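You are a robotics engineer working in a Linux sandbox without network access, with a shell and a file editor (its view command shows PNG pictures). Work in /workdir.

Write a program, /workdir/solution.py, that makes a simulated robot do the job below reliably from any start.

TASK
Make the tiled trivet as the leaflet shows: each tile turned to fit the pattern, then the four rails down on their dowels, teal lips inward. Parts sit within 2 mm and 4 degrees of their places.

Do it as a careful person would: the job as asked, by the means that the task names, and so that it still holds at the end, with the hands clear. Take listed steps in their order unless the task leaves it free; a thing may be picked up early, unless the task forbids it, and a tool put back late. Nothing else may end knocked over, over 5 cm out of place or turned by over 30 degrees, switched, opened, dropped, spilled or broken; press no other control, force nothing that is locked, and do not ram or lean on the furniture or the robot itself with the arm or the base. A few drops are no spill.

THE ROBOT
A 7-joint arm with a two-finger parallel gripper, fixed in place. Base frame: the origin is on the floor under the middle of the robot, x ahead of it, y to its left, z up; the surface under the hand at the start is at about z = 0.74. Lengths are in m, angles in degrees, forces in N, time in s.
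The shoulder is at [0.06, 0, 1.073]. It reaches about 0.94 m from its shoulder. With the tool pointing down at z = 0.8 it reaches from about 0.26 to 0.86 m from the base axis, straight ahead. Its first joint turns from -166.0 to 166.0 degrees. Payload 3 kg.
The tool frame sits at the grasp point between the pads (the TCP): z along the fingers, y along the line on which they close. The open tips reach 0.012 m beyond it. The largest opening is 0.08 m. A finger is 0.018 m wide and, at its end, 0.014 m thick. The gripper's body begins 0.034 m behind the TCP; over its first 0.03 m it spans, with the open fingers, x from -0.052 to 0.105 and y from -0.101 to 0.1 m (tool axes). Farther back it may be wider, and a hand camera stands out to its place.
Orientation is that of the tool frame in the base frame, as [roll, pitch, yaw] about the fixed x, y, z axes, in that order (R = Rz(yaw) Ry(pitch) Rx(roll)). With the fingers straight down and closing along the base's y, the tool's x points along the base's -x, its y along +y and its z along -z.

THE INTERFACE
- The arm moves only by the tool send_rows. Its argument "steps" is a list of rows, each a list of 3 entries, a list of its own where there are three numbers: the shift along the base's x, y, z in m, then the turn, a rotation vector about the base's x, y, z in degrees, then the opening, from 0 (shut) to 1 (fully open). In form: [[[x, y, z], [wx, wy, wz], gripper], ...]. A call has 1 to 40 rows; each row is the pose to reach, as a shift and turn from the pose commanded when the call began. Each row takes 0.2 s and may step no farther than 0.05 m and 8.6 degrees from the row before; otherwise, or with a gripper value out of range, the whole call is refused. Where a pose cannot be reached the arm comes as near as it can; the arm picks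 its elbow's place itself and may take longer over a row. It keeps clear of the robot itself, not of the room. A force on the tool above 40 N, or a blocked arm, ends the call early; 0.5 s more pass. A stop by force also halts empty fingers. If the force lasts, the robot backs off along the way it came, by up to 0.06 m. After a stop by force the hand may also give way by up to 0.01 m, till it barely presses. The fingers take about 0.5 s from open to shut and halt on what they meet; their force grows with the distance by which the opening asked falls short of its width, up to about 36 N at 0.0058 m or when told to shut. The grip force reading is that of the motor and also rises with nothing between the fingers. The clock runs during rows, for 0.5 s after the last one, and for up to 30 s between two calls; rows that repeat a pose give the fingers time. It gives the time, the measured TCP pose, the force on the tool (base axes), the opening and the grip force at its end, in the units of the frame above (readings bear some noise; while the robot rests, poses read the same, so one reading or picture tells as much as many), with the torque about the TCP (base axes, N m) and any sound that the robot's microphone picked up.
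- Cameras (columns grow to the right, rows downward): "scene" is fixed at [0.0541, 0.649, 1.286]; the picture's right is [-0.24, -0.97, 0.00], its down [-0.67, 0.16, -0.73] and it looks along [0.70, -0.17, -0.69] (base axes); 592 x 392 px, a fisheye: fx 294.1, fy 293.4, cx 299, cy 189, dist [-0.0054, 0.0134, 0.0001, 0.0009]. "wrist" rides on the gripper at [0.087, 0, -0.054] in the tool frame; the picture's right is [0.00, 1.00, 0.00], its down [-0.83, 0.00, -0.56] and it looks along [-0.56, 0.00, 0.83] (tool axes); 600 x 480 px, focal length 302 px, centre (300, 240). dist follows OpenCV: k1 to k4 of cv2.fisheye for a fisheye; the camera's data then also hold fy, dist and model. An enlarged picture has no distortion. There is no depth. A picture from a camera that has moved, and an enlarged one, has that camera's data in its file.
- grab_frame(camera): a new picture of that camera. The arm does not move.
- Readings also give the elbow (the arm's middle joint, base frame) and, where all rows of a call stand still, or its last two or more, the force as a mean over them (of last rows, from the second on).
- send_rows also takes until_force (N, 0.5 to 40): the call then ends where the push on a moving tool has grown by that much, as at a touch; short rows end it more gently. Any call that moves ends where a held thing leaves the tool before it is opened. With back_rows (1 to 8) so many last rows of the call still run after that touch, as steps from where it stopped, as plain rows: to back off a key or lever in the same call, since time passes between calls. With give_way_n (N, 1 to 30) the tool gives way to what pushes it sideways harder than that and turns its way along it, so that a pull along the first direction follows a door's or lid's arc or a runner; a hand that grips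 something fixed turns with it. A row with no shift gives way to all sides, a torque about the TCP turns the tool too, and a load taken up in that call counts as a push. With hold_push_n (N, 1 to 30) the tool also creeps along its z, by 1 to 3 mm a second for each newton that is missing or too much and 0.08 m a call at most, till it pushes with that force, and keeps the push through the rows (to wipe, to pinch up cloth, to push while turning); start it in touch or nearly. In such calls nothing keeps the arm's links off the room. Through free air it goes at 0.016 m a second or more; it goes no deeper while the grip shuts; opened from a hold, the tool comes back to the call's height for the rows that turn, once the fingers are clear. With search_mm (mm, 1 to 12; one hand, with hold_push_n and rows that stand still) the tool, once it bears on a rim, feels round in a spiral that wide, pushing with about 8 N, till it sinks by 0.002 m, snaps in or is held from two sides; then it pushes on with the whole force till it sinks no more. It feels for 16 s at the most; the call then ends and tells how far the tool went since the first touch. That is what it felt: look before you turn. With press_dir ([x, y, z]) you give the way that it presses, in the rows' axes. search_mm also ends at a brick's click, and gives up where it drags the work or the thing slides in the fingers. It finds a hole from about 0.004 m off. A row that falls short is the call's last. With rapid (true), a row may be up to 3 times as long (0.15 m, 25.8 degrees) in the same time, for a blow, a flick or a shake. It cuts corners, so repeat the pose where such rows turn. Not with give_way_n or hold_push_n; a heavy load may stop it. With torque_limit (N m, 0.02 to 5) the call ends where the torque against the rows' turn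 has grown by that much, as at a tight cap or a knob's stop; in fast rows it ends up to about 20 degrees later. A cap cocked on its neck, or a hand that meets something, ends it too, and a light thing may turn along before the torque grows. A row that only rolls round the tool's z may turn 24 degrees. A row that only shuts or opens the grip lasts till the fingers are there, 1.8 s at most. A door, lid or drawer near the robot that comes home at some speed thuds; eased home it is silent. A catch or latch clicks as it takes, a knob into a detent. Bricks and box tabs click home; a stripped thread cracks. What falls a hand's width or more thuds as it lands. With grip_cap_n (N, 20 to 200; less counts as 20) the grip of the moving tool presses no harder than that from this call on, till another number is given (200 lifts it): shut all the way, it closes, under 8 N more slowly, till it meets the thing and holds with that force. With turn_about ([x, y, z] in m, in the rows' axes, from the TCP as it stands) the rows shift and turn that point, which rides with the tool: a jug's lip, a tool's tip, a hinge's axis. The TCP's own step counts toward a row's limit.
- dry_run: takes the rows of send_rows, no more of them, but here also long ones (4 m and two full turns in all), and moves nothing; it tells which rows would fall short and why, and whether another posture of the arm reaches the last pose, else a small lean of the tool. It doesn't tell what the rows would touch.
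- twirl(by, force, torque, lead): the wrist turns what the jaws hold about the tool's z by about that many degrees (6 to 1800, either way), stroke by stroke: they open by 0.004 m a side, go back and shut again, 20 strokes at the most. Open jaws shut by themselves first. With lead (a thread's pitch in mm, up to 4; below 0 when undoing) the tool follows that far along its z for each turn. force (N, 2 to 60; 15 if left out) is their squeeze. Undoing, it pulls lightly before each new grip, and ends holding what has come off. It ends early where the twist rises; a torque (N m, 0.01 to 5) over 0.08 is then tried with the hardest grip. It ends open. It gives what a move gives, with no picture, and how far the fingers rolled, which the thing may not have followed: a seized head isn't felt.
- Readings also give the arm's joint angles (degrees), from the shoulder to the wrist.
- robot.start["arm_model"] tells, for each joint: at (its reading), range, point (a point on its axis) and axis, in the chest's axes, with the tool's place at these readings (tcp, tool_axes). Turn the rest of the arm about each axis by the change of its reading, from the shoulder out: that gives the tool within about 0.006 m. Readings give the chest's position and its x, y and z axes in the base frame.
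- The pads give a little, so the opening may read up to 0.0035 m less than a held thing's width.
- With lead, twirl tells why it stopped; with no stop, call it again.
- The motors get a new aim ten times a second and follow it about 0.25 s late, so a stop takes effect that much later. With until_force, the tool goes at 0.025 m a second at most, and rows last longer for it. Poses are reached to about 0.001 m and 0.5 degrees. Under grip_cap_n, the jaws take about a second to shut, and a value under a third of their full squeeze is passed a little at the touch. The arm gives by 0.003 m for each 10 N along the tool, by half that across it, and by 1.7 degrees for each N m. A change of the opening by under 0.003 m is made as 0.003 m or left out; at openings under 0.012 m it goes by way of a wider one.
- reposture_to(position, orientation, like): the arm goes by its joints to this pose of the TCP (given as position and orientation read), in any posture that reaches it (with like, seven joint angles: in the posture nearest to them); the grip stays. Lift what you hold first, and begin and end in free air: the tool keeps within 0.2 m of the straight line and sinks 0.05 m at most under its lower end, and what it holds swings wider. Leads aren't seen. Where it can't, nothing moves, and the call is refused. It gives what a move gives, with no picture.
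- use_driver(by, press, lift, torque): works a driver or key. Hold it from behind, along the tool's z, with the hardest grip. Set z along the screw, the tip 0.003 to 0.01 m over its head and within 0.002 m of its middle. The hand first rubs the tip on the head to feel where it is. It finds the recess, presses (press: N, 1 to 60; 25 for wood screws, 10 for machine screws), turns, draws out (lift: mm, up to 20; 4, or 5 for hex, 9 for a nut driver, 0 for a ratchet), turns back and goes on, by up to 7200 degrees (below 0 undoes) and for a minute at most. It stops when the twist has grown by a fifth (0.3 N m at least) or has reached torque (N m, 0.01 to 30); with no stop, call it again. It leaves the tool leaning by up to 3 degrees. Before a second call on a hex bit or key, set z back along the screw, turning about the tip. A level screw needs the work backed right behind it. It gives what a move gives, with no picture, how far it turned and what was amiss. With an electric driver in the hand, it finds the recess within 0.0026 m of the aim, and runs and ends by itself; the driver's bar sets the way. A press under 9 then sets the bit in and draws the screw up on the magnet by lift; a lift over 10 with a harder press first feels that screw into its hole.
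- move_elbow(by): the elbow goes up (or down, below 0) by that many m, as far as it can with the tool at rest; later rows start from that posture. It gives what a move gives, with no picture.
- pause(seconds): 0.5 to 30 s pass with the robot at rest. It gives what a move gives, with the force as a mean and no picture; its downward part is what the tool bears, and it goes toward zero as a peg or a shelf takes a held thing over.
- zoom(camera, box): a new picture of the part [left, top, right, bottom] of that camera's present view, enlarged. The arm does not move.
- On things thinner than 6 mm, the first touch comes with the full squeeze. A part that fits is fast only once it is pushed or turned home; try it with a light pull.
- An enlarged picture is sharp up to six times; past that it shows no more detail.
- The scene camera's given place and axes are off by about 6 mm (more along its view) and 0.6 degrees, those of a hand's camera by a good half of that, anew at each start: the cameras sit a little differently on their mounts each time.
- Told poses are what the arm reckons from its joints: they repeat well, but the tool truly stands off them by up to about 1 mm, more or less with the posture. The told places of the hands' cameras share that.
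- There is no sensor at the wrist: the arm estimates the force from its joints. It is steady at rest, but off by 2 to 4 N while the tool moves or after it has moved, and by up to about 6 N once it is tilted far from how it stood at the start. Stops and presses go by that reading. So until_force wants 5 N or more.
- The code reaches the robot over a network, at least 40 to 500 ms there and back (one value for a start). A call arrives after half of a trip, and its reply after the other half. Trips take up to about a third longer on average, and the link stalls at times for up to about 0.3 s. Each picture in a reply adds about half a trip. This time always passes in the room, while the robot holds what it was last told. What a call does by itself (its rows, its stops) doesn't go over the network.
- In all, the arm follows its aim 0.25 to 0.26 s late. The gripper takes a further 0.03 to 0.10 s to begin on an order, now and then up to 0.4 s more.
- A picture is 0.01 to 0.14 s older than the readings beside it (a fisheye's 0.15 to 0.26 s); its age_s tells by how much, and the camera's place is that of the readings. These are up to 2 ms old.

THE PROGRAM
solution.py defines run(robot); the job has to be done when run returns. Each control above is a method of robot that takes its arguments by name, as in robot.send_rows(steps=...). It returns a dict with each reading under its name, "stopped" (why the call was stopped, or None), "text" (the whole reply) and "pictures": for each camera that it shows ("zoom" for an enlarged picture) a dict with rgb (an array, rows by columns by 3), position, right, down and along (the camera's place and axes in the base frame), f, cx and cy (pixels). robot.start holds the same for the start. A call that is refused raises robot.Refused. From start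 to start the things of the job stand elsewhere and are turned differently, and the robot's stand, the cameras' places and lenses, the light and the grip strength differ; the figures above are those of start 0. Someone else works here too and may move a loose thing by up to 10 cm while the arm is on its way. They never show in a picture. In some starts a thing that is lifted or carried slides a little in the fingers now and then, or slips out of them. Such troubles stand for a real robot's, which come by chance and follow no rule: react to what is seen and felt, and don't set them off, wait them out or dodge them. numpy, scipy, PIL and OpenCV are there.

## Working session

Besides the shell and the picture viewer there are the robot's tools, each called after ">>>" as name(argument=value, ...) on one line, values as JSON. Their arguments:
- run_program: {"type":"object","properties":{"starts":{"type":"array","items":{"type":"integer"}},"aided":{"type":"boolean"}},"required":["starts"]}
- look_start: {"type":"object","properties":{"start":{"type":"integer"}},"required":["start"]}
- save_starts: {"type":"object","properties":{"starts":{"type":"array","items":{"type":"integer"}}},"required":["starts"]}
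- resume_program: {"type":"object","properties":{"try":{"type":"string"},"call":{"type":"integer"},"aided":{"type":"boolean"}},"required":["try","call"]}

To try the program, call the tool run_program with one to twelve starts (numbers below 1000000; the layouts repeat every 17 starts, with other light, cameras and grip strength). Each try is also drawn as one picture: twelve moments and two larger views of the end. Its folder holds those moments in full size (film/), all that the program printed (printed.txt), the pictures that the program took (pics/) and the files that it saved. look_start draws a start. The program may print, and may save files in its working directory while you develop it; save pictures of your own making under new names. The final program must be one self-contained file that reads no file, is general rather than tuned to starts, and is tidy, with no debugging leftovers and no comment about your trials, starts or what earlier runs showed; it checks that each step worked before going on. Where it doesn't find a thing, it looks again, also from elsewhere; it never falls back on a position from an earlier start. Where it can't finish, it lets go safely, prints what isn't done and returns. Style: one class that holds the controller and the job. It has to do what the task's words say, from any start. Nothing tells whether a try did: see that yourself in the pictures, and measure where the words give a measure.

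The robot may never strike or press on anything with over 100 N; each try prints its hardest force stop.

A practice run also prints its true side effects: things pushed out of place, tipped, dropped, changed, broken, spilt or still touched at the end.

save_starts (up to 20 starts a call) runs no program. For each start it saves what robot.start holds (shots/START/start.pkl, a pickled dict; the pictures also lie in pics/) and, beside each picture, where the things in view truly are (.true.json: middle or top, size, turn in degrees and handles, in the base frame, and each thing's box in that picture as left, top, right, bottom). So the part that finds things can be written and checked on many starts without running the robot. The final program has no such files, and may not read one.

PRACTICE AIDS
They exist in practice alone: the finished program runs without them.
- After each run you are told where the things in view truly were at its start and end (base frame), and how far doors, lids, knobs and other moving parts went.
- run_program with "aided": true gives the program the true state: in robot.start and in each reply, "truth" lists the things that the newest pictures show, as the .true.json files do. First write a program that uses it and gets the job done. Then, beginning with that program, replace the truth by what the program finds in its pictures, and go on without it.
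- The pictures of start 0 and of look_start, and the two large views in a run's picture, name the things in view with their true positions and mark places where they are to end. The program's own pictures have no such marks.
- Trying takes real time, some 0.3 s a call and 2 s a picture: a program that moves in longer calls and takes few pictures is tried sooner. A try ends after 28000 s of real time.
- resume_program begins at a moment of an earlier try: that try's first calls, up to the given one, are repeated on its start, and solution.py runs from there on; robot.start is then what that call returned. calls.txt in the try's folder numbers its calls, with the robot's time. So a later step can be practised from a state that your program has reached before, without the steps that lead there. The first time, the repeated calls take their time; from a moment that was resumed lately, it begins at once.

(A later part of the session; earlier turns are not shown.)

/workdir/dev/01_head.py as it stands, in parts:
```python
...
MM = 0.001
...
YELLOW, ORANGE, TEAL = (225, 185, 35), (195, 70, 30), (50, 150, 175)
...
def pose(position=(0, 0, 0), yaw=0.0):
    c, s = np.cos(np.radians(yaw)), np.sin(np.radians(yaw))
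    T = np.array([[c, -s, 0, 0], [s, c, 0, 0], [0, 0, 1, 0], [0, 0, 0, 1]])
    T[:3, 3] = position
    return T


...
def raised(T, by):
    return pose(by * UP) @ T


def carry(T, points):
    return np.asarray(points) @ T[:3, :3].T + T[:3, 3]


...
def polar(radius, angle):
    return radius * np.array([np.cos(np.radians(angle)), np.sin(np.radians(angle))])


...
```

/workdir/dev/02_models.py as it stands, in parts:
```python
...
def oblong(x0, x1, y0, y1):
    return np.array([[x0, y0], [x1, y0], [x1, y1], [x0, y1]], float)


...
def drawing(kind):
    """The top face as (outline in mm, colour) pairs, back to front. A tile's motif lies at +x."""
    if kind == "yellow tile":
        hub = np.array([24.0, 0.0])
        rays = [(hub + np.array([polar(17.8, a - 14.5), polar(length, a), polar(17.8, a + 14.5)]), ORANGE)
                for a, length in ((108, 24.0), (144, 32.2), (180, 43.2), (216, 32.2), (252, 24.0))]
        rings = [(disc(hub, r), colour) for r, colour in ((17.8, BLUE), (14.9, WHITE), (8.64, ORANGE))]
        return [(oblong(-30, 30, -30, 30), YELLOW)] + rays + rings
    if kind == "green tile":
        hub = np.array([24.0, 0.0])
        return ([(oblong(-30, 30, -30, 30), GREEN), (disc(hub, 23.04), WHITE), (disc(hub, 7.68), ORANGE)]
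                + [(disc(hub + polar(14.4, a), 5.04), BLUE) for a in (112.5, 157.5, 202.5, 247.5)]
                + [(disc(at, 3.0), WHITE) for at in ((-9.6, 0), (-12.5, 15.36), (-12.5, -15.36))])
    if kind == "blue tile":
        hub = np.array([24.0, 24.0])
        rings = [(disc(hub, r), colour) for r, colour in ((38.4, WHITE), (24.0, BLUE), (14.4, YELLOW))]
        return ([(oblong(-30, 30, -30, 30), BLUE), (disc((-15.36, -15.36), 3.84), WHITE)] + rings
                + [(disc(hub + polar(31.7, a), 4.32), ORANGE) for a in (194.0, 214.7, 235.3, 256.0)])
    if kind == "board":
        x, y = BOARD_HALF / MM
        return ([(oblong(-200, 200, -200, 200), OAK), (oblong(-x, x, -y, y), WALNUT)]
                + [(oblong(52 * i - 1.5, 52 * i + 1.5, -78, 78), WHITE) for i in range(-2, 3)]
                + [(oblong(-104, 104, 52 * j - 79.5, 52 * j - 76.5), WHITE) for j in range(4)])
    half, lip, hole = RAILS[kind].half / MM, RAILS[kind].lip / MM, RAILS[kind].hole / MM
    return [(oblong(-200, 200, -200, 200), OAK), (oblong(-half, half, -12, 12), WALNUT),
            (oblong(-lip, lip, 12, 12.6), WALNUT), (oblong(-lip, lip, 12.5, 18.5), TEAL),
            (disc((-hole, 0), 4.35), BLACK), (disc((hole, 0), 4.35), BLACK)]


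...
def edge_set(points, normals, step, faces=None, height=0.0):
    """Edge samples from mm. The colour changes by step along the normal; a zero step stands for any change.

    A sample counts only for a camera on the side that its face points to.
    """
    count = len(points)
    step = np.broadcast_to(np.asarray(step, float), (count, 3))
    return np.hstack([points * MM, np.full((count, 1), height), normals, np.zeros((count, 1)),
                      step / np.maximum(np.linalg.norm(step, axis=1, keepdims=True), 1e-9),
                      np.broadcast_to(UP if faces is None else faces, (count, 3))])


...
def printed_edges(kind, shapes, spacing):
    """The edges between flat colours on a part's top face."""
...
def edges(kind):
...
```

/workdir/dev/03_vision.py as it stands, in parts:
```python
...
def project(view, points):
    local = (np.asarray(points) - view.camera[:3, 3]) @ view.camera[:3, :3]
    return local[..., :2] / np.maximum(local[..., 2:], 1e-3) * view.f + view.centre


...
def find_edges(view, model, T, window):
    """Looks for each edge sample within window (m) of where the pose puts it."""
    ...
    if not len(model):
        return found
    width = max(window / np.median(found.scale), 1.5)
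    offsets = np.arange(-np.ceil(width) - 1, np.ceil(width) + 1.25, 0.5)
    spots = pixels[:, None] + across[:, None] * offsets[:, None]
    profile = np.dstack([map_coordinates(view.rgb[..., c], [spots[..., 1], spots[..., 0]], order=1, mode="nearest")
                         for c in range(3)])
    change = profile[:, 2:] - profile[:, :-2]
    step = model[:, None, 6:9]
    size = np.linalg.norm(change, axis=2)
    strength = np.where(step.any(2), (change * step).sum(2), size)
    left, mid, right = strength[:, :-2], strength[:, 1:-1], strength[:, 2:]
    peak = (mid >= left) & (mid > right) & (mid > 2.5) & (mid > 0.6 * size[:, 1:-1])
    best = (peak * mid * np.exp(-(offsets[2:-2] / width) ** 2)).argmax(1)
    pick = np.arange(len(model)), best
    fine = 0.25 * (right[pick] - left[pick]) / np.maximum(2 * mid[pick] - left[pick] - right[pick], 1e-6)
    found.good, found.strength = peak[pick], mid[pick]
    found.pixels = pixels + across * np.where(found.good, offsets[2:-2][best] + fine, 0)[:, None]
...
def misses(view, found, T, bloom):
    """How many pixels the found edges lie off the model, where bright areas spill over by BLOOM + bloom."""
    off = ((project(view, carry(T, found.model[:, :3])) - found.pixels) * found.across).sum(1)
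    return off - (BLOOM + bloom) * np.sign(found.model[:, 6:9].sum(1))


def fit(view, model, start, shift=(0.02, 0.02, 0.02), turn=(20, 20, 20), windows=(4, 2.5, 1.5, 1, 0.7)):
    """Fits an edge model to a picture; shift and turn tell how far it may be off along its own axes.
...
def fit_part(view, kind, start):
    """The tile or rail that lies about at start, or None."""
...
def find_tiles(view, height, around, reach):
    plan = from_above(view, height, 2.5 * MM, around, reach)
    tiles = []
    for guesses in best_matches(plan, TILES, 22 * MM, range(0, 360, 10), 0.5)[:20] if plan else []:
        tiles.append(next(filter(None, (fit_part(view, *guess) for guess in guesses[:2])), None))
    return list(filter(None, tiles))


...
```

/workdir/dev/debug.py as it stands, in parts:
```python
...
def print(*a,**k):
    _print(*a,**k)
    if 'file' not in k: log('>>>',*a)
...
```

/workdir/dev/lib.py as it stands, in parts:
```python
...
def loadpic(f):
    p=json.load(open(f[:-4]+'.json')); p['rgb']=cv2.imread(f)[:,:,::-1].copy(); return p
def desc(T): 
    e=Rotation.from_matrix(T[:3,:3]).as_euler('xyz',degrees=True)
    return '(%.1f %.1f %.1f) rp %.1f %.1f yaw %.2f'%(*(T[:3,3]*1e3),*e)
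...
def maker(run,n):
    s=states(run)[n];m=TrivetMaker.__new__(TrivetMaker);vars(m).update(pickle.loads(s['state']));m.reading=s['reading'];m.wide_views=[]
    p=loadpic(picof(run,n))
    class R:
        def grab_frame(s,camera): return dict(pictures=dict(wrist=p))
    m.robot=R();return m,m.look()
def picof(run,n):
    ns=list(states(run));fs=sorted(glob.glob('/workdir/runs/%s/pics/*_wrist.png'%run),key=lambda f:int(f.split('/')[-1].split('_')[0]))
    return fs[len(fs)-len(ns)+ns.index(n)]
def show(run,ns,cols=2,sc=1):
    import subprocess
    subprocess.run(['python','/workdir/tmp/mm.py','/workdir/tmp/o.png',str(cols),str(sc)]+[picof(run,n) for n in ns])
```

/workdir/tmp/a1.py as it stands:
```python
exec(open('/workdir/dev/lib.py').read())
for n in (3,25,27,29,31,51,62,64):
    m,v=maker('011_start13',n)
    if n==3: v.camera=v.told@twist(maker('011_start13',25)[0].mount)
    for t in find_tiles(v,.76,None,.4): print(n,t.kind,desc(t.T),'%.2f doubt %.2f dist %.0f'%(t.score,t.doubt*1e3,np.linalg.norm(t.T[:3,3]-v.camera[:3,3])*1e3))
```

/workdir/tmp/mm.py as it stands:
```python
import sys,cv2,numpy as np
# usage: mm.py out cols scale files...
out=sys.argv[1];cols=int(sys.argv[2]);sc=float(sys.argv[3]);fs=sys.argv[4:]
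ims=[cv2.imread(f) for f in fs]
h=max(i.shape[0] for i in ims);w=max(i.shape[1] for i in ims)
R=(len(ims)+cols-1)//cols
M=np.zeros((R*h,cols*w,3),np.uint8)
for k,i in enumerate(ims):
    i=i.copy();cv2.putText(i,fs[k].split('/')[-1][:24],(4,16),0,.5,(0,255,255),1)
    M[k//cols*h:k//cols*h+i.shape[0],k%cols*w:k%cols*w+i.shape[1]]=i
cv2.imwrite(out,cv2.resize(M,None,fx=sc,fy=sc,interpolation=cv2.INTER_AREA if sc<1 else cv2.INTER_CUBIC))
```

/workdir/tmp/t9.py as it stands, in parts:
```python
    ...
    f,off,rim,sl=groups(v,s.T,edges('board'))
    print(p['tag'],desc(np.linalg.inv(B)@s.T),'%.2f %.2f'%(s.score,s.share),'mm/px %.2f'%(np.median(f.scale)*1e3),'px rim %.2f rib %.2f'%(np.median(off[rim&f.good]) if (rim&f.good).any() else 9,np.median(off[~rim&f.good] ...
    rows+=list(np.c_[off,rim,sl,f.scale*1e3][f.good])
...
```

>>> run_program(starts=[13])

```text
start 13: the program ran to its end; ended at 291 s after 201 calls; force stops 0; side effects: none; picture: runs/012_start13/film.png
truly, at the start (base frame, m): blue tile middle [0.493, -0.283, 0.754], turned 2.0 degrees; green tile middle [0.649, -0.205, 0.754], turned 0.0 degrees; green tile middle [0.649, -0.127, 0.754], turned 177.0 degrees; blue tile middle [0.57, -0.095, 0.754], turned -15.0 degrees; green tile middle [0.742, -0.318, 0.754], turned 93.0 degrees; yellow tile middle [0.571, -0.283, 0.754], turned -2.0 degrees; yellow tile middle [0.649, -0.283, 0.754], turned 88.0 degrees; green tile middle [0.727, -0.205, 0.754], turned -2.0 degrees; blue tile middle [0.567, -0.216, 0.754], turned 179.0 degrees; green tile middle [0.493, -0.127, 0.754], turned 88.0 degrees; green tile middle [0.745, -0.128, 0.754], turned -68.0 degrees; blue tile middle [0.493, -0.205, 0.754], turned -178.0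 degrees; long rail middle [0.634, 0.307, 0.756], turned 175.0 degrees; long rail middle [0.645, 0.426, 0.756], turned 175.0 degrees; short rail middle [0.64, 0.366, 0.756], turned 175.0 degrees; short rail middle [0.65, 0.486, 0.756], turned 175.0 degrees
truly, at the end (base frame, m): blue tile middle [0.493, -0.283, 0.754], turned 2.0 degrees; green tile middle [0.649, -0.205, 0.754], turned 0.0 degrees; green tile middle [0.649, -0.127, 0.754], turned 177.0 degrees; blue tile middle [0.57, -0.095, 0.754], turned -15.0 degrees; green tile middle [0.742, -0.318, 0.754], turned 93.0 degrees; yellow tile middle [0.7, 0.054, 0.765], turned 0.0 degrees; yellow tile middle [0.701, 0.106, 0.765], turned 179.0 degrees; green tile middle [0.727, -0.205, 0.754], turned -2.0 degrees; blue tile middle [0.567, -0.216, 0.754], turned 179.0 degrees; green tile middle [0.493, -0.127, 0.754], turned 88.0 degrees; blue tile middle [0.493, -0.205, 0.754], turned -178.0 degrees; long rail middle [0.634, 0.307, 0.756], turned 175.0 degrees; long rail middle [0.645, 0.426, 0.756], turned 175.0 degrees; short rail middle [0.64, 0.366, 0.756], turned 175.0 degrees; short rail middle [0.65, 0.486, 0.756], turned 175.0 degrees; trivet base middle [0.701, 0.08, 0.756], turned 90.0 degrees
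yellow tile: in place
yellow tile: it didn't settle into its place
yellow tile: it didn't settle into its place
yellow tile: it didn't settle into its place
yellow tile: it didn't settle into its place
yellow tile: it didn't settle into its place
yellow tile: it didn't settle into its place
yellow tile: it didn't settle into its place
yellow tile: it didn't settle into its place
yellow tile: it didn't settle into its place
yellow tile: it didn't settle into its place
Stopped: a yellow tile could not be put in its place. Not in place: yellow tile, green tile, green tile, green tile, green tile, green tile, green tile, blue tile, blue tile, blue tile, blue tile, short rail, short rail, long rail, long rail
```

```bash
cd /workdir && sed -n '/^choose/,$p' runs/012_start13/log.txt | head -130 | cut -c1-260; sed -i "s/m.wide_views=\[\]/m.wide_views=[];m.aim=m.tool/" dev/lib.py; python tmp/a1.py
```

```text
choose ('yellow tile', '(569.7 -282.3 767.5 | 0.0 0.0 87.38)', 'grip', '(0.0 0.0 7.3 | y-90 s0)', 'cost 0.5 swing 0') cpu 0.1
   #28 t91 send_rows n7 d[ -21.7  -63.5 -165.2] w[  2.9 -14.7 -27.1] g0.70  -> [ 569.2 -282.   812.8] q[ -7  32 -21 119  21  32 -40] F[1.4, 1.2, -0.5] w0.0559  
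   #29 grab_frame
take_stock (16, []) cpu 1.8
   #30 t97 send_rows n14 d[ 0.9 -0.6 -7.2] w[-0.   0.1 90.4] g0.70  -> [ 570.4 -282.4  805.9] q[ -24   31   -4  119    4   30 -119] F[0.1, 3.0, 0.3] w0.0559  
   #31 grab_frame
take_stock (16, []) cpu 1.4
   #32 t100 send_rows n3 d[  0.6  -1.1 -25.9] w[ 0.1 -0.1  0.2] g0.70  -> [ 571.4 -283.3  779.6] q[ -25   34   -4  118    4   28 -120] F[1.1, 3.6, -1.3] w0.0559  
   #33 t102 send_rows n7 d[ -0.2   0.  -11.9] w[ 0.1 -0.  -0.1] g0.70 {'until_force': 7} -> [ 571.  -283.3  768. ] q[ -25   36   -4  118    4   26 -120] F[1.4, 1.5, -0.4] w0.0559  
   #34 t103 send_rows n1 d[0. 0. 0.] w[0 0 0] g0.00  -> [ 571.  -283.2  768. ] q[ -25   36   -4  118    4   26 -120] F[1.8, 1.8, -0.2] w0.0468  
take ('(571.0 -283.3 760.6 | 0.0 0.0 87.87)', 'grip', '(0.1 0.0 7.4 | 180.0 -0.2 -179.87)') cpu 3.6
   #35 t106 send_rows n13 d[128.5 337.9  31.5] w[-0.  0.  2.] g0.00  -> [699.5  54.9 800. ] q[  6  38  -1 106   1  36 -85] F[1.7, 0.2, -1.5] w0.0468  
   #36 grab_frame
measure_grip (True, '(0.1 -0.1 8.0 | -179.8 -0.1 -179.89)') cpu 0.1
   boardfit score 0.91 support 0.89 n 142 doubt 0.07
measure_board (True, '(699.6 80.3 759.9 | 0.0 0.0 89.79)') cpu 0.0
take_stock (15, []) cpu 0.4
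   #37 t108 send_rows n2 d[ 0.2 -0.4 -8.9] w[-0.  -0.2  0.1] g0.00  -> [699.2  53.8 790.4] q[  5  40  -1 105   1  35 -85] F[-1.3, 1.8, -2.0] w0.0468  
   #38 grab_frame
measure_grip (True, '(0.2 -0.1 8.0 | -179.9 -0.1 -179.87)') cpu 0.1
   boardfit score 0.96 support 0.95 n 126 doubt 0.07
measure_board (True, '(699.8 80.3 759.8 | 0.0 0.0 89.81)') cpu 0.0
   #39 t109 send_rows n2 d[ 0.4  0.5 -6.8] w[-0.  -0.1  0.1] g0.00  -> [700.6  54.8 783.9] q[  6  40  -1 105   0  34 -85] F[0.7, 1.1, -3.0] w0.0468  
   #40 t110 send_rows n2 d[-0.4 -0.1 -0.1] w[0.1 0.2 0.1] g0.00  -> [699.2  54.6 783.7] q[  6  40  -1 105   0  34 -85] F[1.2, 1.7, 0.0] w0.0468  
   #41 t111 send_rows n3 d[ 0.3 -0.  -3.5] w[0.1 0.2 0.1] g0.00 {'until_force': 7} -> [700.   54.1 780.7] q[  5  41   0 105   0  34 -86] F[0.8, 2.7, -0.1] w0.0468  
release at (-0.4 -0.2 2.9 | 0.1 0.0 0.36)
   #42 t112 send_rows n1 d[0. 0. 0.] w[0 0 0] g0.69  -> [700.   54.1 780.7] q[  5  41   0 105   0  34 -86] F[0.8, 2.8, 0.1] w0.0549  
   #43 t114 send_rows n3 d[-0.1  0.3 37.7] w[ 0.  -0.1 -0.3] g0.69  -> [699.4  54.6 818. ] q[  5  36   0 106   0  38 -85] F[2.5, 1.9, -1.0] w0.0549  
   #44 grab_frame
   boardfit score 0.93 support 0.88 n 206 doubt 0.08
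measure_board (True, '(700.2 80.5 759.7 | 0.0 0.0 89.75)') cpu 0.0
sits_well (True, '(-0.7 0.2 1.6 | 0.2 0.1 0.20)') cpu 0.0
>>> yellow tile: in place
choose ('yellow tile', '(648.5 -283.3 760.5 | 0.0 0.0 177.48)', 'grip', '(0.0 0.0 7.3 | y180 s0)', 'cost 0.9 swing 0') cpu 0.1
   #45 t117 send_rows n14 d[ -51.3 -338.   -12.2] w[  0.1   0.  -92.4] g0.70  -> [ 648.4 -283.4  805.7] q[ -7  42 -20 102  21  40 -36] F[1.5, 3.2, -0.5] w0.0549  
   #46 grab_frame
take_stock (15, []) cpu 1.2
   #47 t120 send_rows n3 d[ -0.1   1.  -26. ] w[0.  0.2 0.2] g0.70  -> [ 648.8 -282.8  779.9] q[ -8  44 -18 101  21  37 -37] F[1.9, 4.2, -0.4] w0.0549  
   #48 t122 send_rows n8 d[ -0.2   0.1 -12.1] w[0.1 0.1 0. ] g0.70 {'until_force': 7} -> [ 648.2 -282.3  767.4] q[ -8  46 -19 101  23  37 -38] F[-0.6, 1.2, 0.2] w0.0549  
   #49 t124 send_rows n1 d[0. 0. 0.] w[0 0 0] g0.00  -> [ 648.3 -282.4  767.5] q[ -8  46 -19 101  23  37 -38] F[-0.4, 1.0, -0.3] w0.0468  
take ('(648.5 -282.6 760.4 | 0.0 0.0 177.76)', 'grip', '(0.2 -0.2 7.1 | -180.0 -0.1 -0.06)') cpu 1.4
   #50 t128 send_rows n16 d[ 51.8 388.7  31.6] w[-0.1  0.1 92. ] g0.00  -> [699.7 106.3 799.6] q[  9  40   0 104  -1  37 -80] F[0.2, 2.8, -1.0] w0.0468  
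   #51 grab_frame
measure_grip (True, '(0.2 0.2 7.5 | -179.8 -0.2 -0.01)') cpu 0.1
   boardfit score 0.65 support 0.62 n 206 doubt 0.09
   boardfit score 0.74 support 0.70 n 205 doubt 0.09
measure_board (True, '(699.7 81.8 759.7 | 0.0 0.0 89.87)') cpu 0.1
take_stock (14, []) cpu 0.5
   #52 t130 send_rows n2 d[ 0.   1.1 -9.1] w[ 0.  -0.3  0.3] g0.00  -> [700.1 107.4 790.2] q[ 10  40   0 104  -1  36 -80] F[-1.1, 2.2, -0.1] w0.0468  
   #53 grab_frame
measure_grip (True, '(0.2 0.2 7.5 | -179.9 -0.2 0.00)') cpu 0.1
   boardfit score 0.75 support 0.72 n 198 doubt 0.10
measure_board (True, '(699.9 81.6 760.0 | 0.0 0.0 89.96)') cpu 0.0
   #54 t131 send_rows n2 d[-0.2 -0.1 -6.9] w[0.1 0.2 0.1] g0.00  -> [699.9 107.  783.1] q[  9  41   0 103  -1  35 -80] F[1.0, 3.6, -2.2] w0.0468  
   #55 t132 send_rows n3 d[ 0.1  0.2 -3.3] w[-0.1  0.1  0. ] g0.00 {'until_force': 7} -> [700.8 106.3 780.9] q[  9  42   0 103  -1  36 -80] F[-0.1, 2.6, -1.4] w0.0468 stopped in row 3: the force on the tool changed by as much as was asked; the commanded pose n
release at (1.2 0.7 3.4 | -0.3 -0.1 -0.06)
   #56 t133 send_rows n1 d[0. 0. 0.] w[0 0 0] g0.69  -> [700.7 106.3 780.9] q[  9  42   0 103  -1  36 -80] F[0.0, 3.3, -1.6] w0.0549  
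   #57 t135 send_rows n3 d[-0.7  1.2 37.1] w[ 0.1 -0.3  0.1] g0.69  -> [700.  107.7 818.2] q[  9  37   1 104  -1  38 -80] F[0.4, 0.9, -3.7] w0.0549  
   #58 grab_frame
   boardfit score 0.71 support 0.67 n 238 doubt 0.08
measure_board (True, '(699.4 81.5 759.8 | 0.0 0.0 89.80)') cpu 0.0
sits_well (False, '(1.5 0.3 1.7 | -0.4 0.3 0.16)') cpu 0.0
>>> yellow tile: it didn't settle into its place
   #59 t136 send_rows n2 d[-0.1  0.3 -0.1] w[ 0.1  0.1 -0. ] g0.69  -> [699.7 107.8 817.5] q[  9  37   1 104  -1  38 -80] F[0.6, 1.1, -2.6] w0.0549  
choose ('yellow tile', '(699.8 105.9 771.5 | -0.4 0.3 -90.05)', 'grip', '(0.0 0.0 7.3 | y180 s0)', 'cost 0.4 swing 0') cpu 0.1
   #60 t137 send_rows n3 d[ 0.1 -2.1 -0.9] w[0.3 0.5 0. ] g0.70  -> [700.2 106.2 816.5] q[  9  38   1 104  -1  39 -80] F[2.0, 1.5, -1.4] w0.0549  
   #61 grab_frame
take_stock (15, []) cpu 1.1
   #62 t140 send_rows n3 d[ -0.2  -0.6 -25.7] w[-0.2 -0.3 -0. ] g0.70  -> [699.7 105.  791. ] q[  8  40   1 103  -1  36 -80] F[0.9, 1.3, -0.2] w0.0549  
   #63 t142 send_rows n7 d[  0.1   0.3 -12. ] w[-0.1 -0.1  0. ] g0.70 {'until_force': 7} -> [700.3 105.8 779. ] q[  9  42   1 103  -1  35 -80] F[2.5, 2.1, -1.7] w0.0549  
   #64 t143 send_rows n1 d[0. 0. 0.] w[0 0 0] g0.00  -> [700.2 105.7 778.8] q[  9  42   1 103  -1  35 -80] F[1.9, 1.1, -1.3] w0.0468  
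take ('(700.0 105.6 771.7 | 0.0 0.0 -90.09)', 'grip', '(-0.1 0.2 7.1 | -179.8 -0.1 -0.01)') cpu 1.2
   #65 t145 send_rows n5 d[-0.4  1.9 20.2] w[-0.  -0.  -0.1] g0.00  -> [699.6 107.7 799.6] q[  9  39   1 104  -1  36 -80] F[1.6, 2.5, -2.3] w0.0468  
   #66 grab_frame
measure_grip (True, '(-0.4 0.1 7.9 | -179.7 -0.1 -0.03)') cpu 0.1
   boardfit score 0.73 support 0.71 n 207 doubt 0.10
measure_board (True, '(700.1 81.7 759.8 | 0.0 0.0 89.91)') cpu 0.0
take_stock (14, []) cpu 0.5
   #67 t146 send_rows n2 d[ 0.3  0.1 -8.8] w[-0.  -0.1 -0. ] g0.00  -> [699.8 107.7 790.5] q[  9  40   1 104  -1  36 -80] F[0.8, 1.5, -0.7] w0.0468  
   #68 grab_frame
measure_grip (True, '(-0.4 0.1 7.8 | -179.7 -0.2 -0.01)') cpu 0.1
   boardfit score 0.76 support 0.73 n 192 doubt 0.10
measure_board (True, '(699.9 81.7 759.7 | 0.0 0.0 89.92)') cpu 0.0
   #69 t148 send_rows n2 d[-0.1  0.1 -7. ] w[-0.1 -0.   0. ] g0.00  -> [700.  107.7 783.8] q[  9  41   1 103  -1  35 -80] F[0.1, 2.3, 0.2] w0.0468  
   #70 t149 send_rows n3 d[ 0.   0.2 -3.6] w[-0. -0.  0.] g0.00 {'until_force': 7} -> [700.2 106.7 780.5] q[  8  42   1 103  -1  35 -80] F[-0.5, -0.5, 1.8] w0.0468  
release at (1.4 0.1 3.0 | 0.0 0.1 -0.01)
   #71 t150 send_rows n1 d[0. 0. 0.] w[0 0 0] g0.69  -> [699.5 108.1 779.5] q[  9  42   1 103  -1  35 -79] F[0.5, 0.8, 0.3] w0.0549  
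   #72 t151 send_rows n3 d[ 0.6  0.  38.5] w[-0.1  0.   0. ] g0.69  -> [700.4 107.5 818.4] q[  8  37   1 104  -2  38 -79] F[0.8, 1.8, -1.2] w0.0549  
   #73 grab_frame
   boardfit score 0.73 support 0.70 n 237 doubt 0.09
measure_board (True, '(699.9 81.1 759.8 | 0.0 0.0 89.78)') cpu 0.0
sits_well (False, '(0.9 0.5 1.9 | -0.2 0.4 0.21)') cpu 0.0
>>> yellow tile: it didn't settle into its place
   #74 t152 send_rows n2 d[ 0.2 -0.   0.1] w[ 0.1  0.  -0. ] g0.69  -> [700.4 107.6 818.3] q[  8  37   1 104  -2  38 -79] F[0.8, 1.8, -1.2] w0.0549  
choose ('yellow tile', '(700.4 106.2 771.7 | -0.2 0.4 -90.01)', 'grip', '(0.0 0.0 7.3 | y180 s0)', 'cost 0.4 swing 0') cpu 0.1
   #75 t154 send_rows n3 d[-0.  -1.5 -1.4] w[0.4 0.5 0.1] g0.70  -> [700.2 106.7 817.1] q[  8  38   2 104  -1  39 -80] F[1.2, 1.3, -1.3] w0.0549  
   #76 grab_frame
take_stock (15, []) cpu 1.1
   #77 t156 send_rows n3 d[  0.1  -0.2 -26.2] w[-0.2 -0.2  0.1] g0.70  -> [700.7 106.6 790.5] q[  8  41   2 103  -2  36 -80] F[-1.5, 2.4, 0.4] w0.0549  
   #78 t158 send_rows n7 d[ -0.1  -0.  -11.7] w[-0.  -0.1  0. ] g0.70 {'until_force': 7} -> [700.9 105.7 779.3] q[  8  42   2 103  -2  36 -80] F[0.4, 1.3, -1.6] w0.0549  
   #79 t159 send_rows n1 d[0. 0. 0.] w[0 0 0] g0.00  -> [700.7 105.6 779.1] q[  8  42   1 103  -2  35 -80] F[1.1, -0.7, -0.8] w0.0468  
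take ('(700.5 106.5 771.8 | 0.0 0.0 -90.03)', 'grip', '(0.9 0.2 7.3 | -179.9 -0.2 0.13)') cpu 1.2
   #80 t161 send_rows n5 d[-0.5  0.3 20.2] w[-0.1 -0.1 -0.1] g0.00  -> [700.  106.5 799.3] q[  8  40   2 104  -2  37 -80] F[0.9, 2.0, -2.5] w0.0468  
   #81 grab_frame
measure_grip (True, '(0.7 0.2 7.9 | -179.8 -0.1 -0.16)') cpu 0.1
   boardfit score 0.72 support 0.69 n 207 doubt 0.10
measure_board (True, '(700.0 81.7 759.9 | 0.0 0.0 89.91)') cpu 0.0
take_stock (14, []) cpu 0.5
   #82 t163 send_rows n2 d[ 0.1  0.4 -8.6] w[-0.1 -0.  -0.4] g0.00  -> [700.3 106.3 790.9] q[  8  40   2 104  -2  36 -79] F[-0.2, 2.0, 0.1] w0.0468  
   #83 grab_frame
measure_grip (True, '(0.7 0.1 8.0 | -179.7 -0.1 -0.16)') cpu 0.1
   boardfit score 0.71 support 0.69 n 194 doubt 0.10
measure_board (True, '(700.1 81.7 759.8 | 0.0 0.0 89.89)') cpu 0.0
   #84 t164 send_rows n2 d[-0.1  0.3 -7.2] w[-0.1 -0.1 -0. ] g0.00  -> [699.5 106.9 783.4] q[  8  41   2 103  -2  35 -79] F[1.7, 3.4, -2.1] w0.0468  
   #85 t165 send_rows n2 d[0.4 0.  0.2] w[-0.  -0.1 -0. ] g0.00  -> [700.3 106.6 783.8] q[  8  41   1 103  -2  35 -78] F[-0.9, 0.7, -2.8] w0.0468  
   #86 t166 send_rows n3 d[-0.   0.2 -3.5] w[0.  0.1 0.2] g0.00 {'until_force': 7} -> [700.7 106.9 782.6] q[  8  42   2 103  -2  35 -79] F[-0.5, 0.6, 1.9] w0.0468  
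release at (0.1 0.5 4.9 | 0.1 0.1 -0.34)
   #87 t168 send_rows n1 d[0. 0. 0.] w[0 0 0] g0.69  -> [700.7 106.9 780.8] q[  8  42   2 103  -2  35 -79] F[-0.6, 2.4, -0.6] w0.0549  
   #88 t169 send_rows n3 d[-0.4  0.1 37.4] w[-0.1  0.1  0.3] g0.69  -> [699.7 107.7 817.4] q[  9  37   0 104   0  38 -80] F[1.7, 1.3, -0.8] w0.0549  
   #89 grab_frame
   boardfit score 0.70 support 0.67 n 239 doubt 0.09
measure_board (True, '(699.9 81.3 759.8 | 0.0 0.0 89.79)') cpu 0.0
sits_well (False, '(0.0 0.6 3.4 | -0.2 4.5 -0.63)') cpu 0.0
>>> yellow tile: it didn't settle into its place
   #90 t170 send_rows n2 d[ 0.   0.2 -0. ] w[0.1 0.1 0. ] g0.69  -> [699.7 107.6 817.2] q[  9  37   0 104   0  38 -80] F[1.6, 1.3, -0.8] w0.0549  
choose ('yellow tile', '(700.5 107.3 773.2 | -0.2 4.5 -90.85)', 'grip', '(0.0 0.0 7.3 | y180 s0)', 'cost 0.4 swing 0') cpu 0.1
   #91 t171 send_rows n3 d[ 0.8 -1.1  1.2] w[ 4.5  0.4 -0.8] g0.70  -> [700.5 107.2 818.7] q[  6  37   3 104   3  38 -83] F[0.0, 2.0, -1.4] w0.0549  
   #92 grab_frame
take_stock (16, []) cpu 1.5
   #93 t174 send_rows n3 d[ -0.   -1.7 -26. ] w[ 0.4 -0.2 -0. ] g0.70  -> [700.7 104.6 792.9] q[  5  40   4 104   4  36 -84] F[-1.4, 2.3, 0.7] w0.0549  
3 yellow tile (642.0 -282.5 770.6) rp -0.2 9.9 yaw 178.14 0.93 doubt 10.99 dist 655
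3 green tile (495.3 -125.9 751.6) rp 1.8 0.9 yaw -1.28 0.89 doubt 9.56 dist 615
3 yellow tile (566.0 -283.2 766.6) rp 0.2 1.5 yaw 87.31 0.92 doubt 16.00 dist 622
3 blue tile (492.9 -204.9 756.4) rp 1.3 -2.0 yaw 1.63 0.99 doubt 10.48 dist 601
3 blue tile (566.0 -216.3 758.8) rp 1.2 -0.1 yaw -1.42 1.00 doubt 10.60 dist 627
3 green tile (648.7 -205.8 757.7) rp -0.6 -1.0 yaw -90.69 0.97 doubt 11.28 dist 668
3 green tile (747.1 -128.5 754.8) rp 1.0 -0.8 yaw -158.97 0.95 doubt 8.77 dist 735
3 green tile (726.2 -206.1 758.3) rp 0.0 -0.5 yaw -92.94 0.98 doubt 10.70 dist 712
3 green tile (744.3 -319.3 754.2) rp 0.4 -0.6 yaw 2.46 0.97 doubt 10.01 dist 732
3 blue tile (491.7 -283.2 760.0) rp -4.4 2.7 yaw -178.18 0.96 doubt 10.50 dist 599
3 blue tile (570.7 -94.7 756.3) rp 0.2 1.6 yaw 164.11 0.99 doubt 9.45 dist 646
3 green tile (649.6 -127.0 756.5) rp -0.5 0.4 yaw 86.34 0.89 doubt 11.15 dist 678
27 yellow tile (569.5 -282.3 766.6) rp 2.2 1.4 yaw 87.68 0.95 doubt 6.12 dist 289
27 blue tile (570.0 -94.8 759.6) rp 0.2 -0.1 yaw 164.77 1.00 doubt 3.11 dist 332
27 blue tile (566.7 -215.8 759.5) rp 0.7 -0.4 yaw -1.52 1.00 doubt 3.09 dist 296
27 yellow tile (646.4 -282.2 766.0) rp -0.4 4.1 yaw 177.95 0.94 doubt 3.82 dist 311
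27 green tile (649.4 -126.4 758.4) rp -1.0 0.9 yaw 86.70 0.96 doubt 3.80 dist 340
27 green tile (492.9 -126.0 758.2) rp 0.7 0.1 yaw -2.00 1.00 doubt 3.08 dist 319
27 green tile (743.4 -318.6 756.8) rp -0.9 0.4 yaw 1.71 0.92 doubt 3.36 dist 372
27 green tile (649.6 -204.8 757.3) rp 1.4 -0.5 yaw -90.18 0.98 doubt 3.64 dist 321
27 blue tile (492.6 -282.5 759.9) rp -0.5 -1.2 yaw -178.01 1.00 doubt 2.61 dist 294
27 blue tile (492.8 -204.6 760.1) rp -0.4 0.4 yaw 2.13 1.00 doubt 2.53 dist 296
29 yellow tile (570.6 -282.7 760.3) rp 0.1 0.4 yaw 87.64 0.95 doubt 1.33 dist 138
29 blue tile (493.4 -204.4 759.8) rp -0.0 -0.0 yaw 2.05 0.98 doubt 0.46 dist 131
29 green tile (650.9 -125.5 758.5) rp 0.0 -0.2 yaw 87.15 0.98 doubt 1.87 dist 252
29 blue tile (493.2 -282.2 759.7) rp 0.3 -0.0 yaw -177.95 1.00 doubt 0.34 dist 108
29 yellow tile (647.6 -282.6 760.5) rp -0.1 0.3 yaw 177.73 0.96 doubt 1.06 dist 196
31 green tile (726.8 -205.5 759.4) rp -0.0 -0.1 yaw -92.55 0.98 doubt 1.37 dist 249
31 yellow tile (570.8 -283.4 760.1) rp 0.3 -0.0 yaw 87.85 0.96 doubt 0.53 dist 132
31 yellow tile (648.2 -283.9 760.5) rp 0.0 0.1 yaw 177.54 0.94 doubt 1.18 dist 154
31 blue tile (492.9 -282.4 759.6) rp -0.1 -0.2 yaw -177.93 1.00 doubt 0.39 dist 153
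51 yellow tile (648.5 -282.4 760.7) rp -0.2 0.3 yaw 177.77 0.94 doubt 0.55 dist 134
51 green tile (745.3 -127.9 759.5) rp -0.3 -0.2 yaw -157.61 0.97 doubt 1.99 dist 261
51 green tile (649.2 -204.6 759.9) rp 0.1 -0.2 yaw -90.12 1.00 doubt 0.48 dist 155
51 green tile (741.7 -317.6 759.5) rp 0.1 0.3 yaw 2.51 0.94 doubt 1.49 dist 210
62 blue tile (569.1 -94.2 760.0) rp 0.0 -0.1 yaw 164.71 1.00 doubt 2.36 dist 335
62 yellow tile (691.5 48.4 782.4) rp -2.8 1.3 yaw -101.99 0.96 doubt 3.94 dist 268
62 green tile (491.2 -126.5 759.0) rp -0.5 0.7 yaw -1.80 1.00 doubt 5.04 dist 386
64 green tile (743.8 -128.6 757.9) rp 0.0 -0.1 yaw -157.82 0.99 doubt 3.33 dist 380
64 blue tile (565.4 -215.6 758.7) rp 0.1 0.3 yaw -1.73 0.99 doubt 4.52 dist 493
64 green tile (647.0 -127.8 757.2) rp 0.4 -0.1 yaw 86.64 0.97 doubt 3.14 dist 404
64 blue tile (492.0 -203.5 759.6) rp 0.2 1.0 yaw 1.41 1.00 doubt 6.20 dist 524
64 green tile (646.9 -206.9 757.0) rp -0.3 0.2 yaw -90.17 0.95 doubt 3.81 dist 457
64 blue tile (567.7 -95.4 757.6) rp 0.3 -0.0 yaw 164.93 1.00 doubt 3.86 dist 422
64 green tile (488.8 -129.0 756.2) rp -0.5 0.7 yaw -0.84 0.94 doubt 4.40 dist 486
64 yellow tile (692.7 49.6 783.4) rp -0.5 -0.6 yaw -101.94 0.96 doubt 4.04 dist 288
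```

```bash
cd /workdir && cat > tmp/a2.py <<'E'
exec(open('/workdir/dev/lib.py').read())
ims=[]
for n,at,z,yaw in ((29,(.5708,-.2830),.7594,87.8),(31,(.5708,-.2830),.7594,87.8),(46,(.6487,-.2828),.7594,177.8),(44,(.700,.0542),.7702,90)):
    m,v=maker('012_start13',n)
    s=fit(v,edges('yellow tile'),pose((*at,z),yaw),(.02,.02,1e-5),(.001,.001,5),(3,2,1,.7))
    print(n,desc(s.T),s.score)
    g=np.arange(-28,28,.08)*MM;x,y=np.meshgrid(g,g)
    px=project(v,carry(s.T,np.dstack([x,y,0*x]))).astype(np.float32)
    raw=loadpic(picof('012_start13',n))['rgb']
    im=cv2.remap(raw,px[...,0],px[...,1],cv2.INTER_CUBIC)[:,:,::-1].copy()
    for o,_ in drawing('yellow tile')[1:]+[(oblong(-24,24,-24,24),0)]:
        cv2.polylines(im,[np.round((o+28)/.08*16).astype(np.int32)],True,(0,255,0),1,cv2.LINE_AA,4)
    ims.append(im)
cv2.imwrite('tmp/o.png',np.vstack([np.hstack(ims[:2]),np.hstack(ims[2:])]))
E
python tmp/a2.py
```

```text
29 (571.1 -282.6 759.4) rp -0.0 0.0 yaw 87.71 0.9375
31 (571.1 -282.2 759.4) rp 0.0 -0.0 yaw 87.77 0.96875
46 (649.2 -282.6 759.4) rp -0.0 -0.0 yaw 177.66 0.9508928571428571
44 (699.9 54.8 770.2) rp 0.0 -0.0 yaw 89.95 0.9598214285714286
```

View /workdir/tmp/o.png

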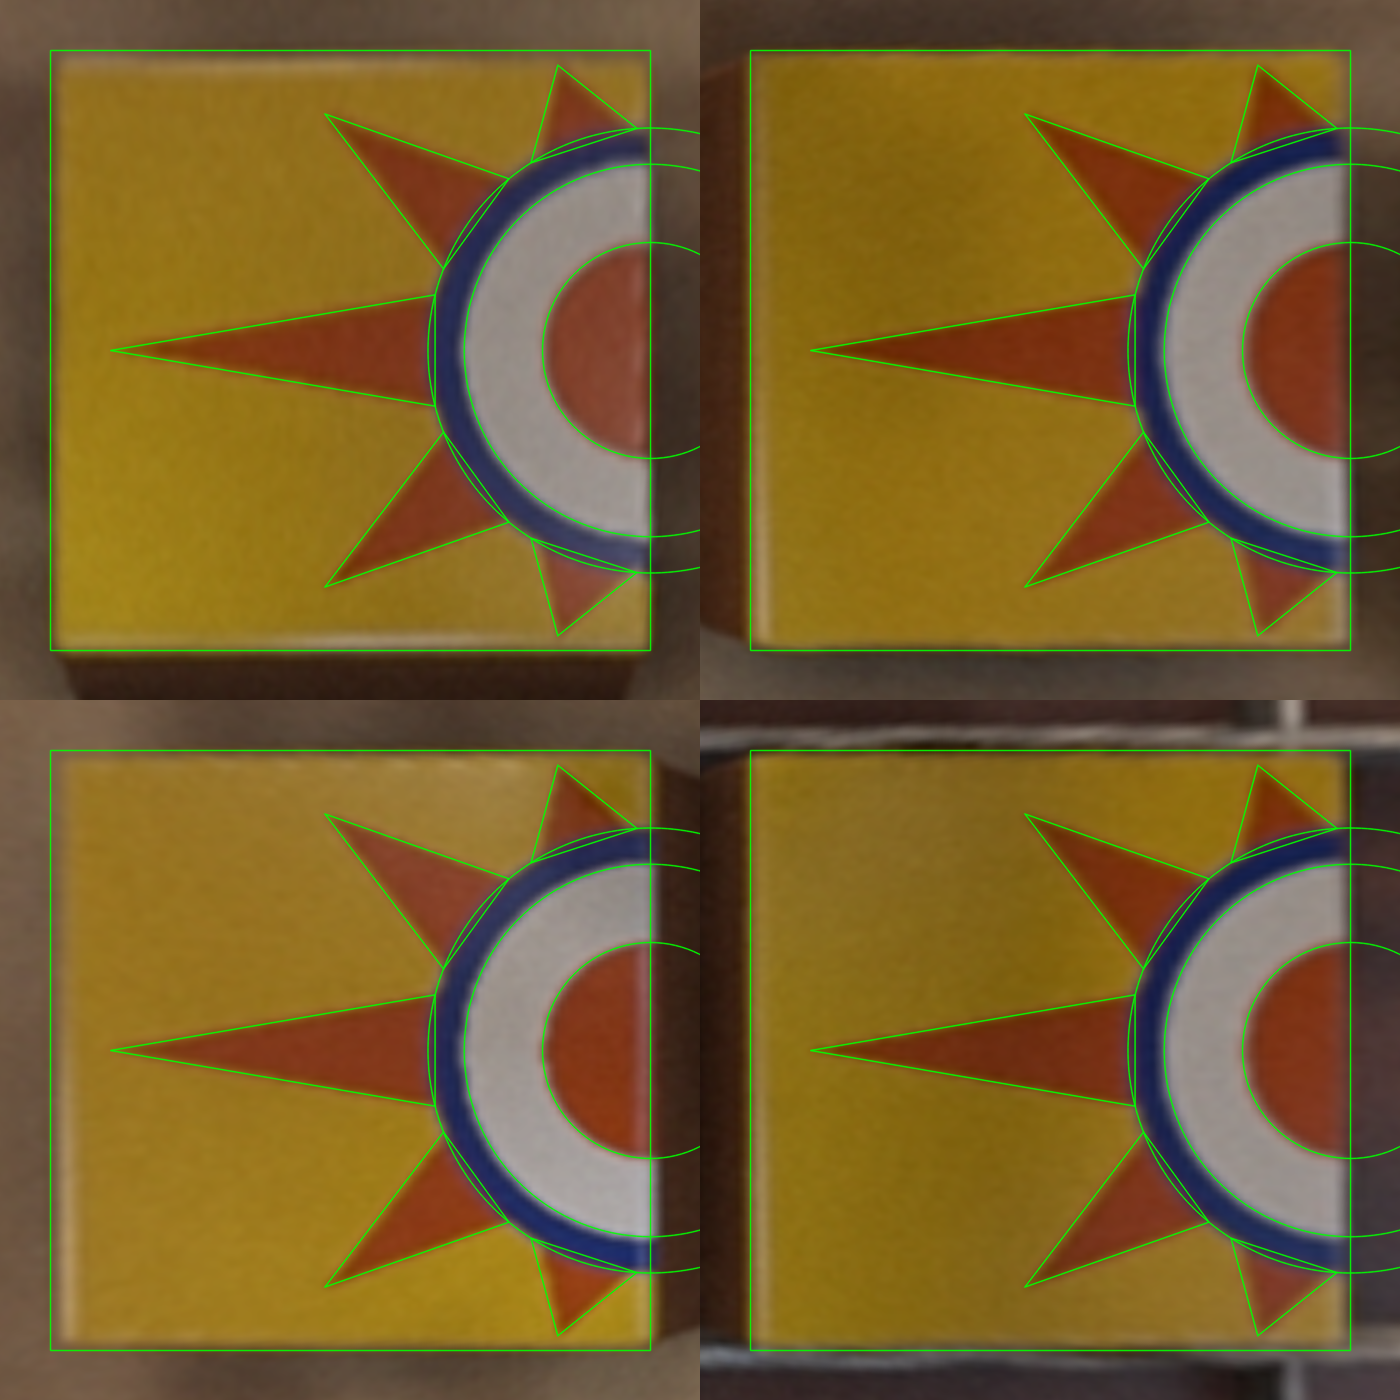

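```bash
cd /workdir && cat > tmp/a3.py <<'E'
exec(open('/workdir/dev/lib.py').read())
def res(v,kind,T,shapes):
    s=fit(v,edges(kind),T,(.02,.02,1e-5),(.001,.001,5),(3,2,1,.7))
    out=[]
    for sh in shapes:
        mod=printed_edges(kind,sh,.6)
        f=find_edges(v,mod,s.T,.7*MM)
        off=((project(v,carry(s.T,f.model[:,:3]))-f.pixels)*f.across).sum(1)
        out.append(-np.median(off[f.good]))
    return np.array(out),np.median(f.scale)*1e3
D=drawing('yellow tile')
print('outward px: rays(side,diag,mid) blue white orange')
for n,at,z,yaw in ((29,(.5708,-.2830),.7594,87.8),(31,(.5708,-.2830),.7594,87.8),(46,(.6487,-.2828),.7594,177.8),(44,(.700,.0542),.7702,90),(29,(.6487,-.2828),.7594,177.8),(27,(.6487,-.2828),.7594,177.8),(27,(.5708,-.2830),.7594,87.8)):
    m,v=maker('012_start13',n)
    o,sc=res(v,'yellow tile',pose((*at,z),yaw),[[D[1],D[5]],[D[2],D[4]],[D[3]],[D[6]],[D[7]],[D[8]]])
    print(n,np.round(o,2),'mm/px %.2f'%sc)
for n in (36,38,51,53):
    m,v=maker('012_start13',n);T=m.tool@np.linalg.inv(m.held.grip)
    s=fit_part(v,'yellow tile',T)
    o,sc=res(v,'yellow tile',raised(s.T,-.0007),[[D[1],D[5]],[D[2],D[4]],[D[3]],[D[6]],[D[7]],[D[8]]])
    print(n,np.round(o,2),'mm/px %.2f'%sc)
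E
python tmp/a3.py
```

```text
outward px: rays(side,diag,mid) blue white orange
29 [-0.59 -0.24  0.   -0.14  0.3  -0.25] mm/px 0.47
31 [-0.45 -0.18  0.   -0.14  0.4  -0.31] mm/px 0.48
46 [-0.61 -0.23 -0.01 -0.15  0.39 -0.33] mm/px 0.41
44 [-0.49 -0.21 -0.   -0.14  0.38 -0.27] mm/px 0.48
29 [-0.37 -0.18 -0.04 -0.01  0.25 -0.28] mm/px 0.61
27 [-0.33 -0.11 -0.07  0.13  0.08 -0.44] mm/px 1.04
27 [-0.41 -0.17 -0.07  0.04  0.12 -0.47] mm/px 0.99
36 [-0.44 -0.1   0.15 -0.04  0.29 -0.17] mm/px 0.41
38 [-0.39 -0.14  0.14 -0.05  0.28 -0.18] mm/px 0.41
51 [-0.57 -0.08  0.08 -0.11  0.4  -0.14] mm/px 0.31
53 [-0.54 -0.13  0.08 -0.14  0.38 -0.12] mm/px 0.31
```

```bash
cd /workdir && cat > tmp/ed.py <<'E'
V='/workdir/dev/03_vision.py';J='/workdir/dev/05_job.py';H='/workdir/dev/01_head.py';M='/workdir/dev/02_models.py';P='/workdir/dev/04_plan.py';D='/workdir/dev/debug.py'
def sub(p,a,b,c=1):
    s=open(p).read();assert a in s,(p,a);assert c==0 or s.count(a)==1,('many',a);open(p,'w').write(s.replace(a,b))
def between(p,a,b,new):
    s=open(p).read();i=s.index(a);j=s.index(b,i+1);open(p,'w').write(s[:i]+new+s[j:])
E
python - <<'E'
exec(open('tmp/ed.py').read())
sub(M,'''    step = np.broadcast_to(np.asarray(step, float), (count, 3))
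    return np.hstack([points * MM, np.full((count, 1), height), normals, np.zeros((count, 1)),
                      step / np.maximum(np.linalg.norm(step, axis=1, keepdims=True), 1e-9),
''','''    return np.hstack([points * MM, np.full((count, 1), height), normals, np.zeros((count, 1)),
                      np.broadcast_to(step, (count, 3)),
''')
sub(V,'''    step = model[:, None, 6:9]
''','''    step = model[:, None, 6:9] / np.maximum(np.linalg.norm(model[:, None, 6:9], axis=2, keepdims=True), 1)
''')
sub(V,"np.sign(found.model[:, 6:9].sum(1))","found.model[:, 6:9].sum(1) / 420")
sub(M,'''        rays = [(hub + np.array([polar(17.8, a - 14.5), polar(length, a), polar(17.8, a + 14.5)]), ORANGE)
                for a, length in ((108, 24.0), (144, 32.2), (180, 43.2), (216, 32.2), (252, 24.0))]
''','''        rays = [(hub + np.array([polar(17.8, a - half), polar(length, a), polar(17.8, a + half)]), ORANGE)
                for a, half, length in ((108, 14.0, 23.8), (144, 14.5, 32.2), (180, 14.8, 43.2),
                                        (216, 14.5, 32.2), (252, 14.0, 23.8))]
''')
E
python tmp/a3.py; cat > tmp/a4.py <<'E'
exec(open('/workdir/dev/lib.py').read())
for n in (27,29,31,46,44):
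    m,v=maker('012_start13',n)
    for t in sorted(find_tiles(v,.76,None,.3),key=lambda t:t.kind): print(n,t.kind,desc(t.T),'%.2f doubt %.2f dist %.0f'%(t.score,t.doubt*1e3,np.linalg.norm(t.T[:3,3]-v.camera[:3,3])*1e3))
for n in (36,38,51,53):
    m,v=maker('012_start13',n);T=m.tool@np.linalg.inv(m.held.grip)
    s=fit_part(v,'yellow tile',T);print(n,desc(np.linalg.inv(s.T)@m.tool))
E
python tmp/a4.py
```

```text
outward px: rays(side,diag,mid) blue white orange
29 [-0.38 -0.22 -0.07 -0.05  0.39 -0.14] mm/px 0.47
31 [-0.37 -0.21 -0.08 -0.03  0.47 -0.24] mm/px 0.48
46 [-0.41 -0.25 -0.09 -0.05  0.48 -0.19] mm/px 0.41
44 [-0.34 -0.18 -0.08 -0.05  0.46 -0.21] mm/px 0.48
29 [-0.24 -0.17 -0.1   0.04  0.32 -0.18] mm/px 0.61
27 [-0.32 -0.11 -0.1   0.19  0.16 -0.36] mm/px 1.04
27 [-0.36 -0.17 -0.09  0.11  0.2  -0.39] mm/px 0.99
36 [-0.31 -0.05  0.14  0.09  0.34 -0.23] mm/px 0.41
38 [-0.28 -0.06  0.12  0.08  0.34 -0.24] mm/px 0.41
51 [-0.37  0.01  0.12  0.04  0.49 -0.2 ] mm/px 0.32
53 [-0.32 -0.03  0.12  0.04  0.49 -0.18] mm/px 0.32
27 blue tile (566.9 -215.9 759.9) rp -1.2 1.1 yaw -1.58 1.00 doubt 3.11 dist 298
27 blue tile (570.6 -93.9 757.5) rp -0.4 -1.1 yaw 165.13 1.00 doubt 3.20 dist 337
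27 blue tile (492.8 -282.6 759.8) rp -1.9 -0.7 yaw -178.11 1.00 doubt 2.64 dist 299
27 blue tile (493.0 -204.5 759.4) rp -0.8 1.3 yaw 2.20 1.00 doubt 2.37 dist 300
27 green tile (649.9 -126.1 757.1) rp -0.8 -0.2 yaw 86.40 0.96 doubt 3.96 dist 343
27 green tile (493.4 -126.7 759.8) rp -0.0 -0.4 yaw -2.01 1.00 doubt 3.21 dist 320
27 green tile (742.4 -318.5 758.2) rp -0.3 0.1 yaw 2.22 0.99 doubt 3.37 dist 371
27 green tile (649.0 -205.1 758.8) rp -0.2 -1.6 yaw -89.90 0.99 doubt 3.94 dist 321
27 yellow tile (647.5 -282.6 763.4) rp -1.1 1.8 yaw 177.94 0.98 doubt 3.44 dist 316
27 yellow tile (570.5 -282.7 761.8) rp 1.6 0.5 yaw 87.70 0.97 doubt 5.44 dist 297
29 blue tile (493.2 -204.4 760.0) rp -0.2 0.3 yaw 2.07 0.98 doubt 0.47 dist 132
29 blue tile (493.0 -282.2 759.7) rp 0.6 0.3 yaw -177.96 0.99 doubt 0.34 dist 110
29 green tile (650.3 -126.0 758.8) rp 0.1 -0.1 yaw 86.87 0.99 doubt 1.91 dist 251
29 yellow tile (571.4 -282.5 759.0) rp -0.3 0.5 yaw 87.53 0.95 doubt 1.17 dist 141
29 yellow tile (648.4 -282.7 759.7) rp -0.2 -0.2 yaw 177.72 0.97 doubt 0.92 dist 198
31 blue tile (493.1 -281.9 759.7) rp 0.0 -0.1 yaw -177.96 1.00 doubt 0.40 dist 153
31 green tile (727.1 -205.2 759.5) rp 0.0 -0.2 yaw -92.72 0.99 doubt 1.32 dist 250
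31 yellow tile (571.1 -282.5 759.9) rp 0.3 0.6 yaw 87.85 0.96 doubt 0.48 dist 133
31 yellow tile (649.3 -282.3 759.2) rp -0.3 -0.1 yaw 177.75 0.96 doubt 1.00 dist 157
46 green tile (649.2 -204.8 759.6) rp 0.0 -0.1 yaw -90.15 1.00 doubt 0.47 dist 154
46 green tile (744.8 -128.6 759.5) rp -0.3 -0.3 yaw -157.66 0.96 doubt 1.98 dist 258
46 green tile (741.0 -317.8 759.5) rp 0.3 0.2 yaw 2.68 0.96 doubt 1.48 dist 209
46 yellow tile (649.0 -282.6 759.5) rp -0.2 -0.5 yaw 177.75 0.97 doubt 0.42 dist 133
44 yellow tile (699.9 54.6 770.6) rp 0.1 0.6 yaw 89.94 0.98 doubt 0.48 dist 134
36 (-0.3 -0.1 8.3) rp -179.9 0.1 yaw -179.88
38 (-0.3 -0.1 8.2) rp -179.9 0.2 yaw -179.89
51 (0.6 0.2 7.9) rp -179.8 0.2 yaw -0.06
53 (0.6 0.2 7.9) rp -179.8 0.2 yaw -0.06
```

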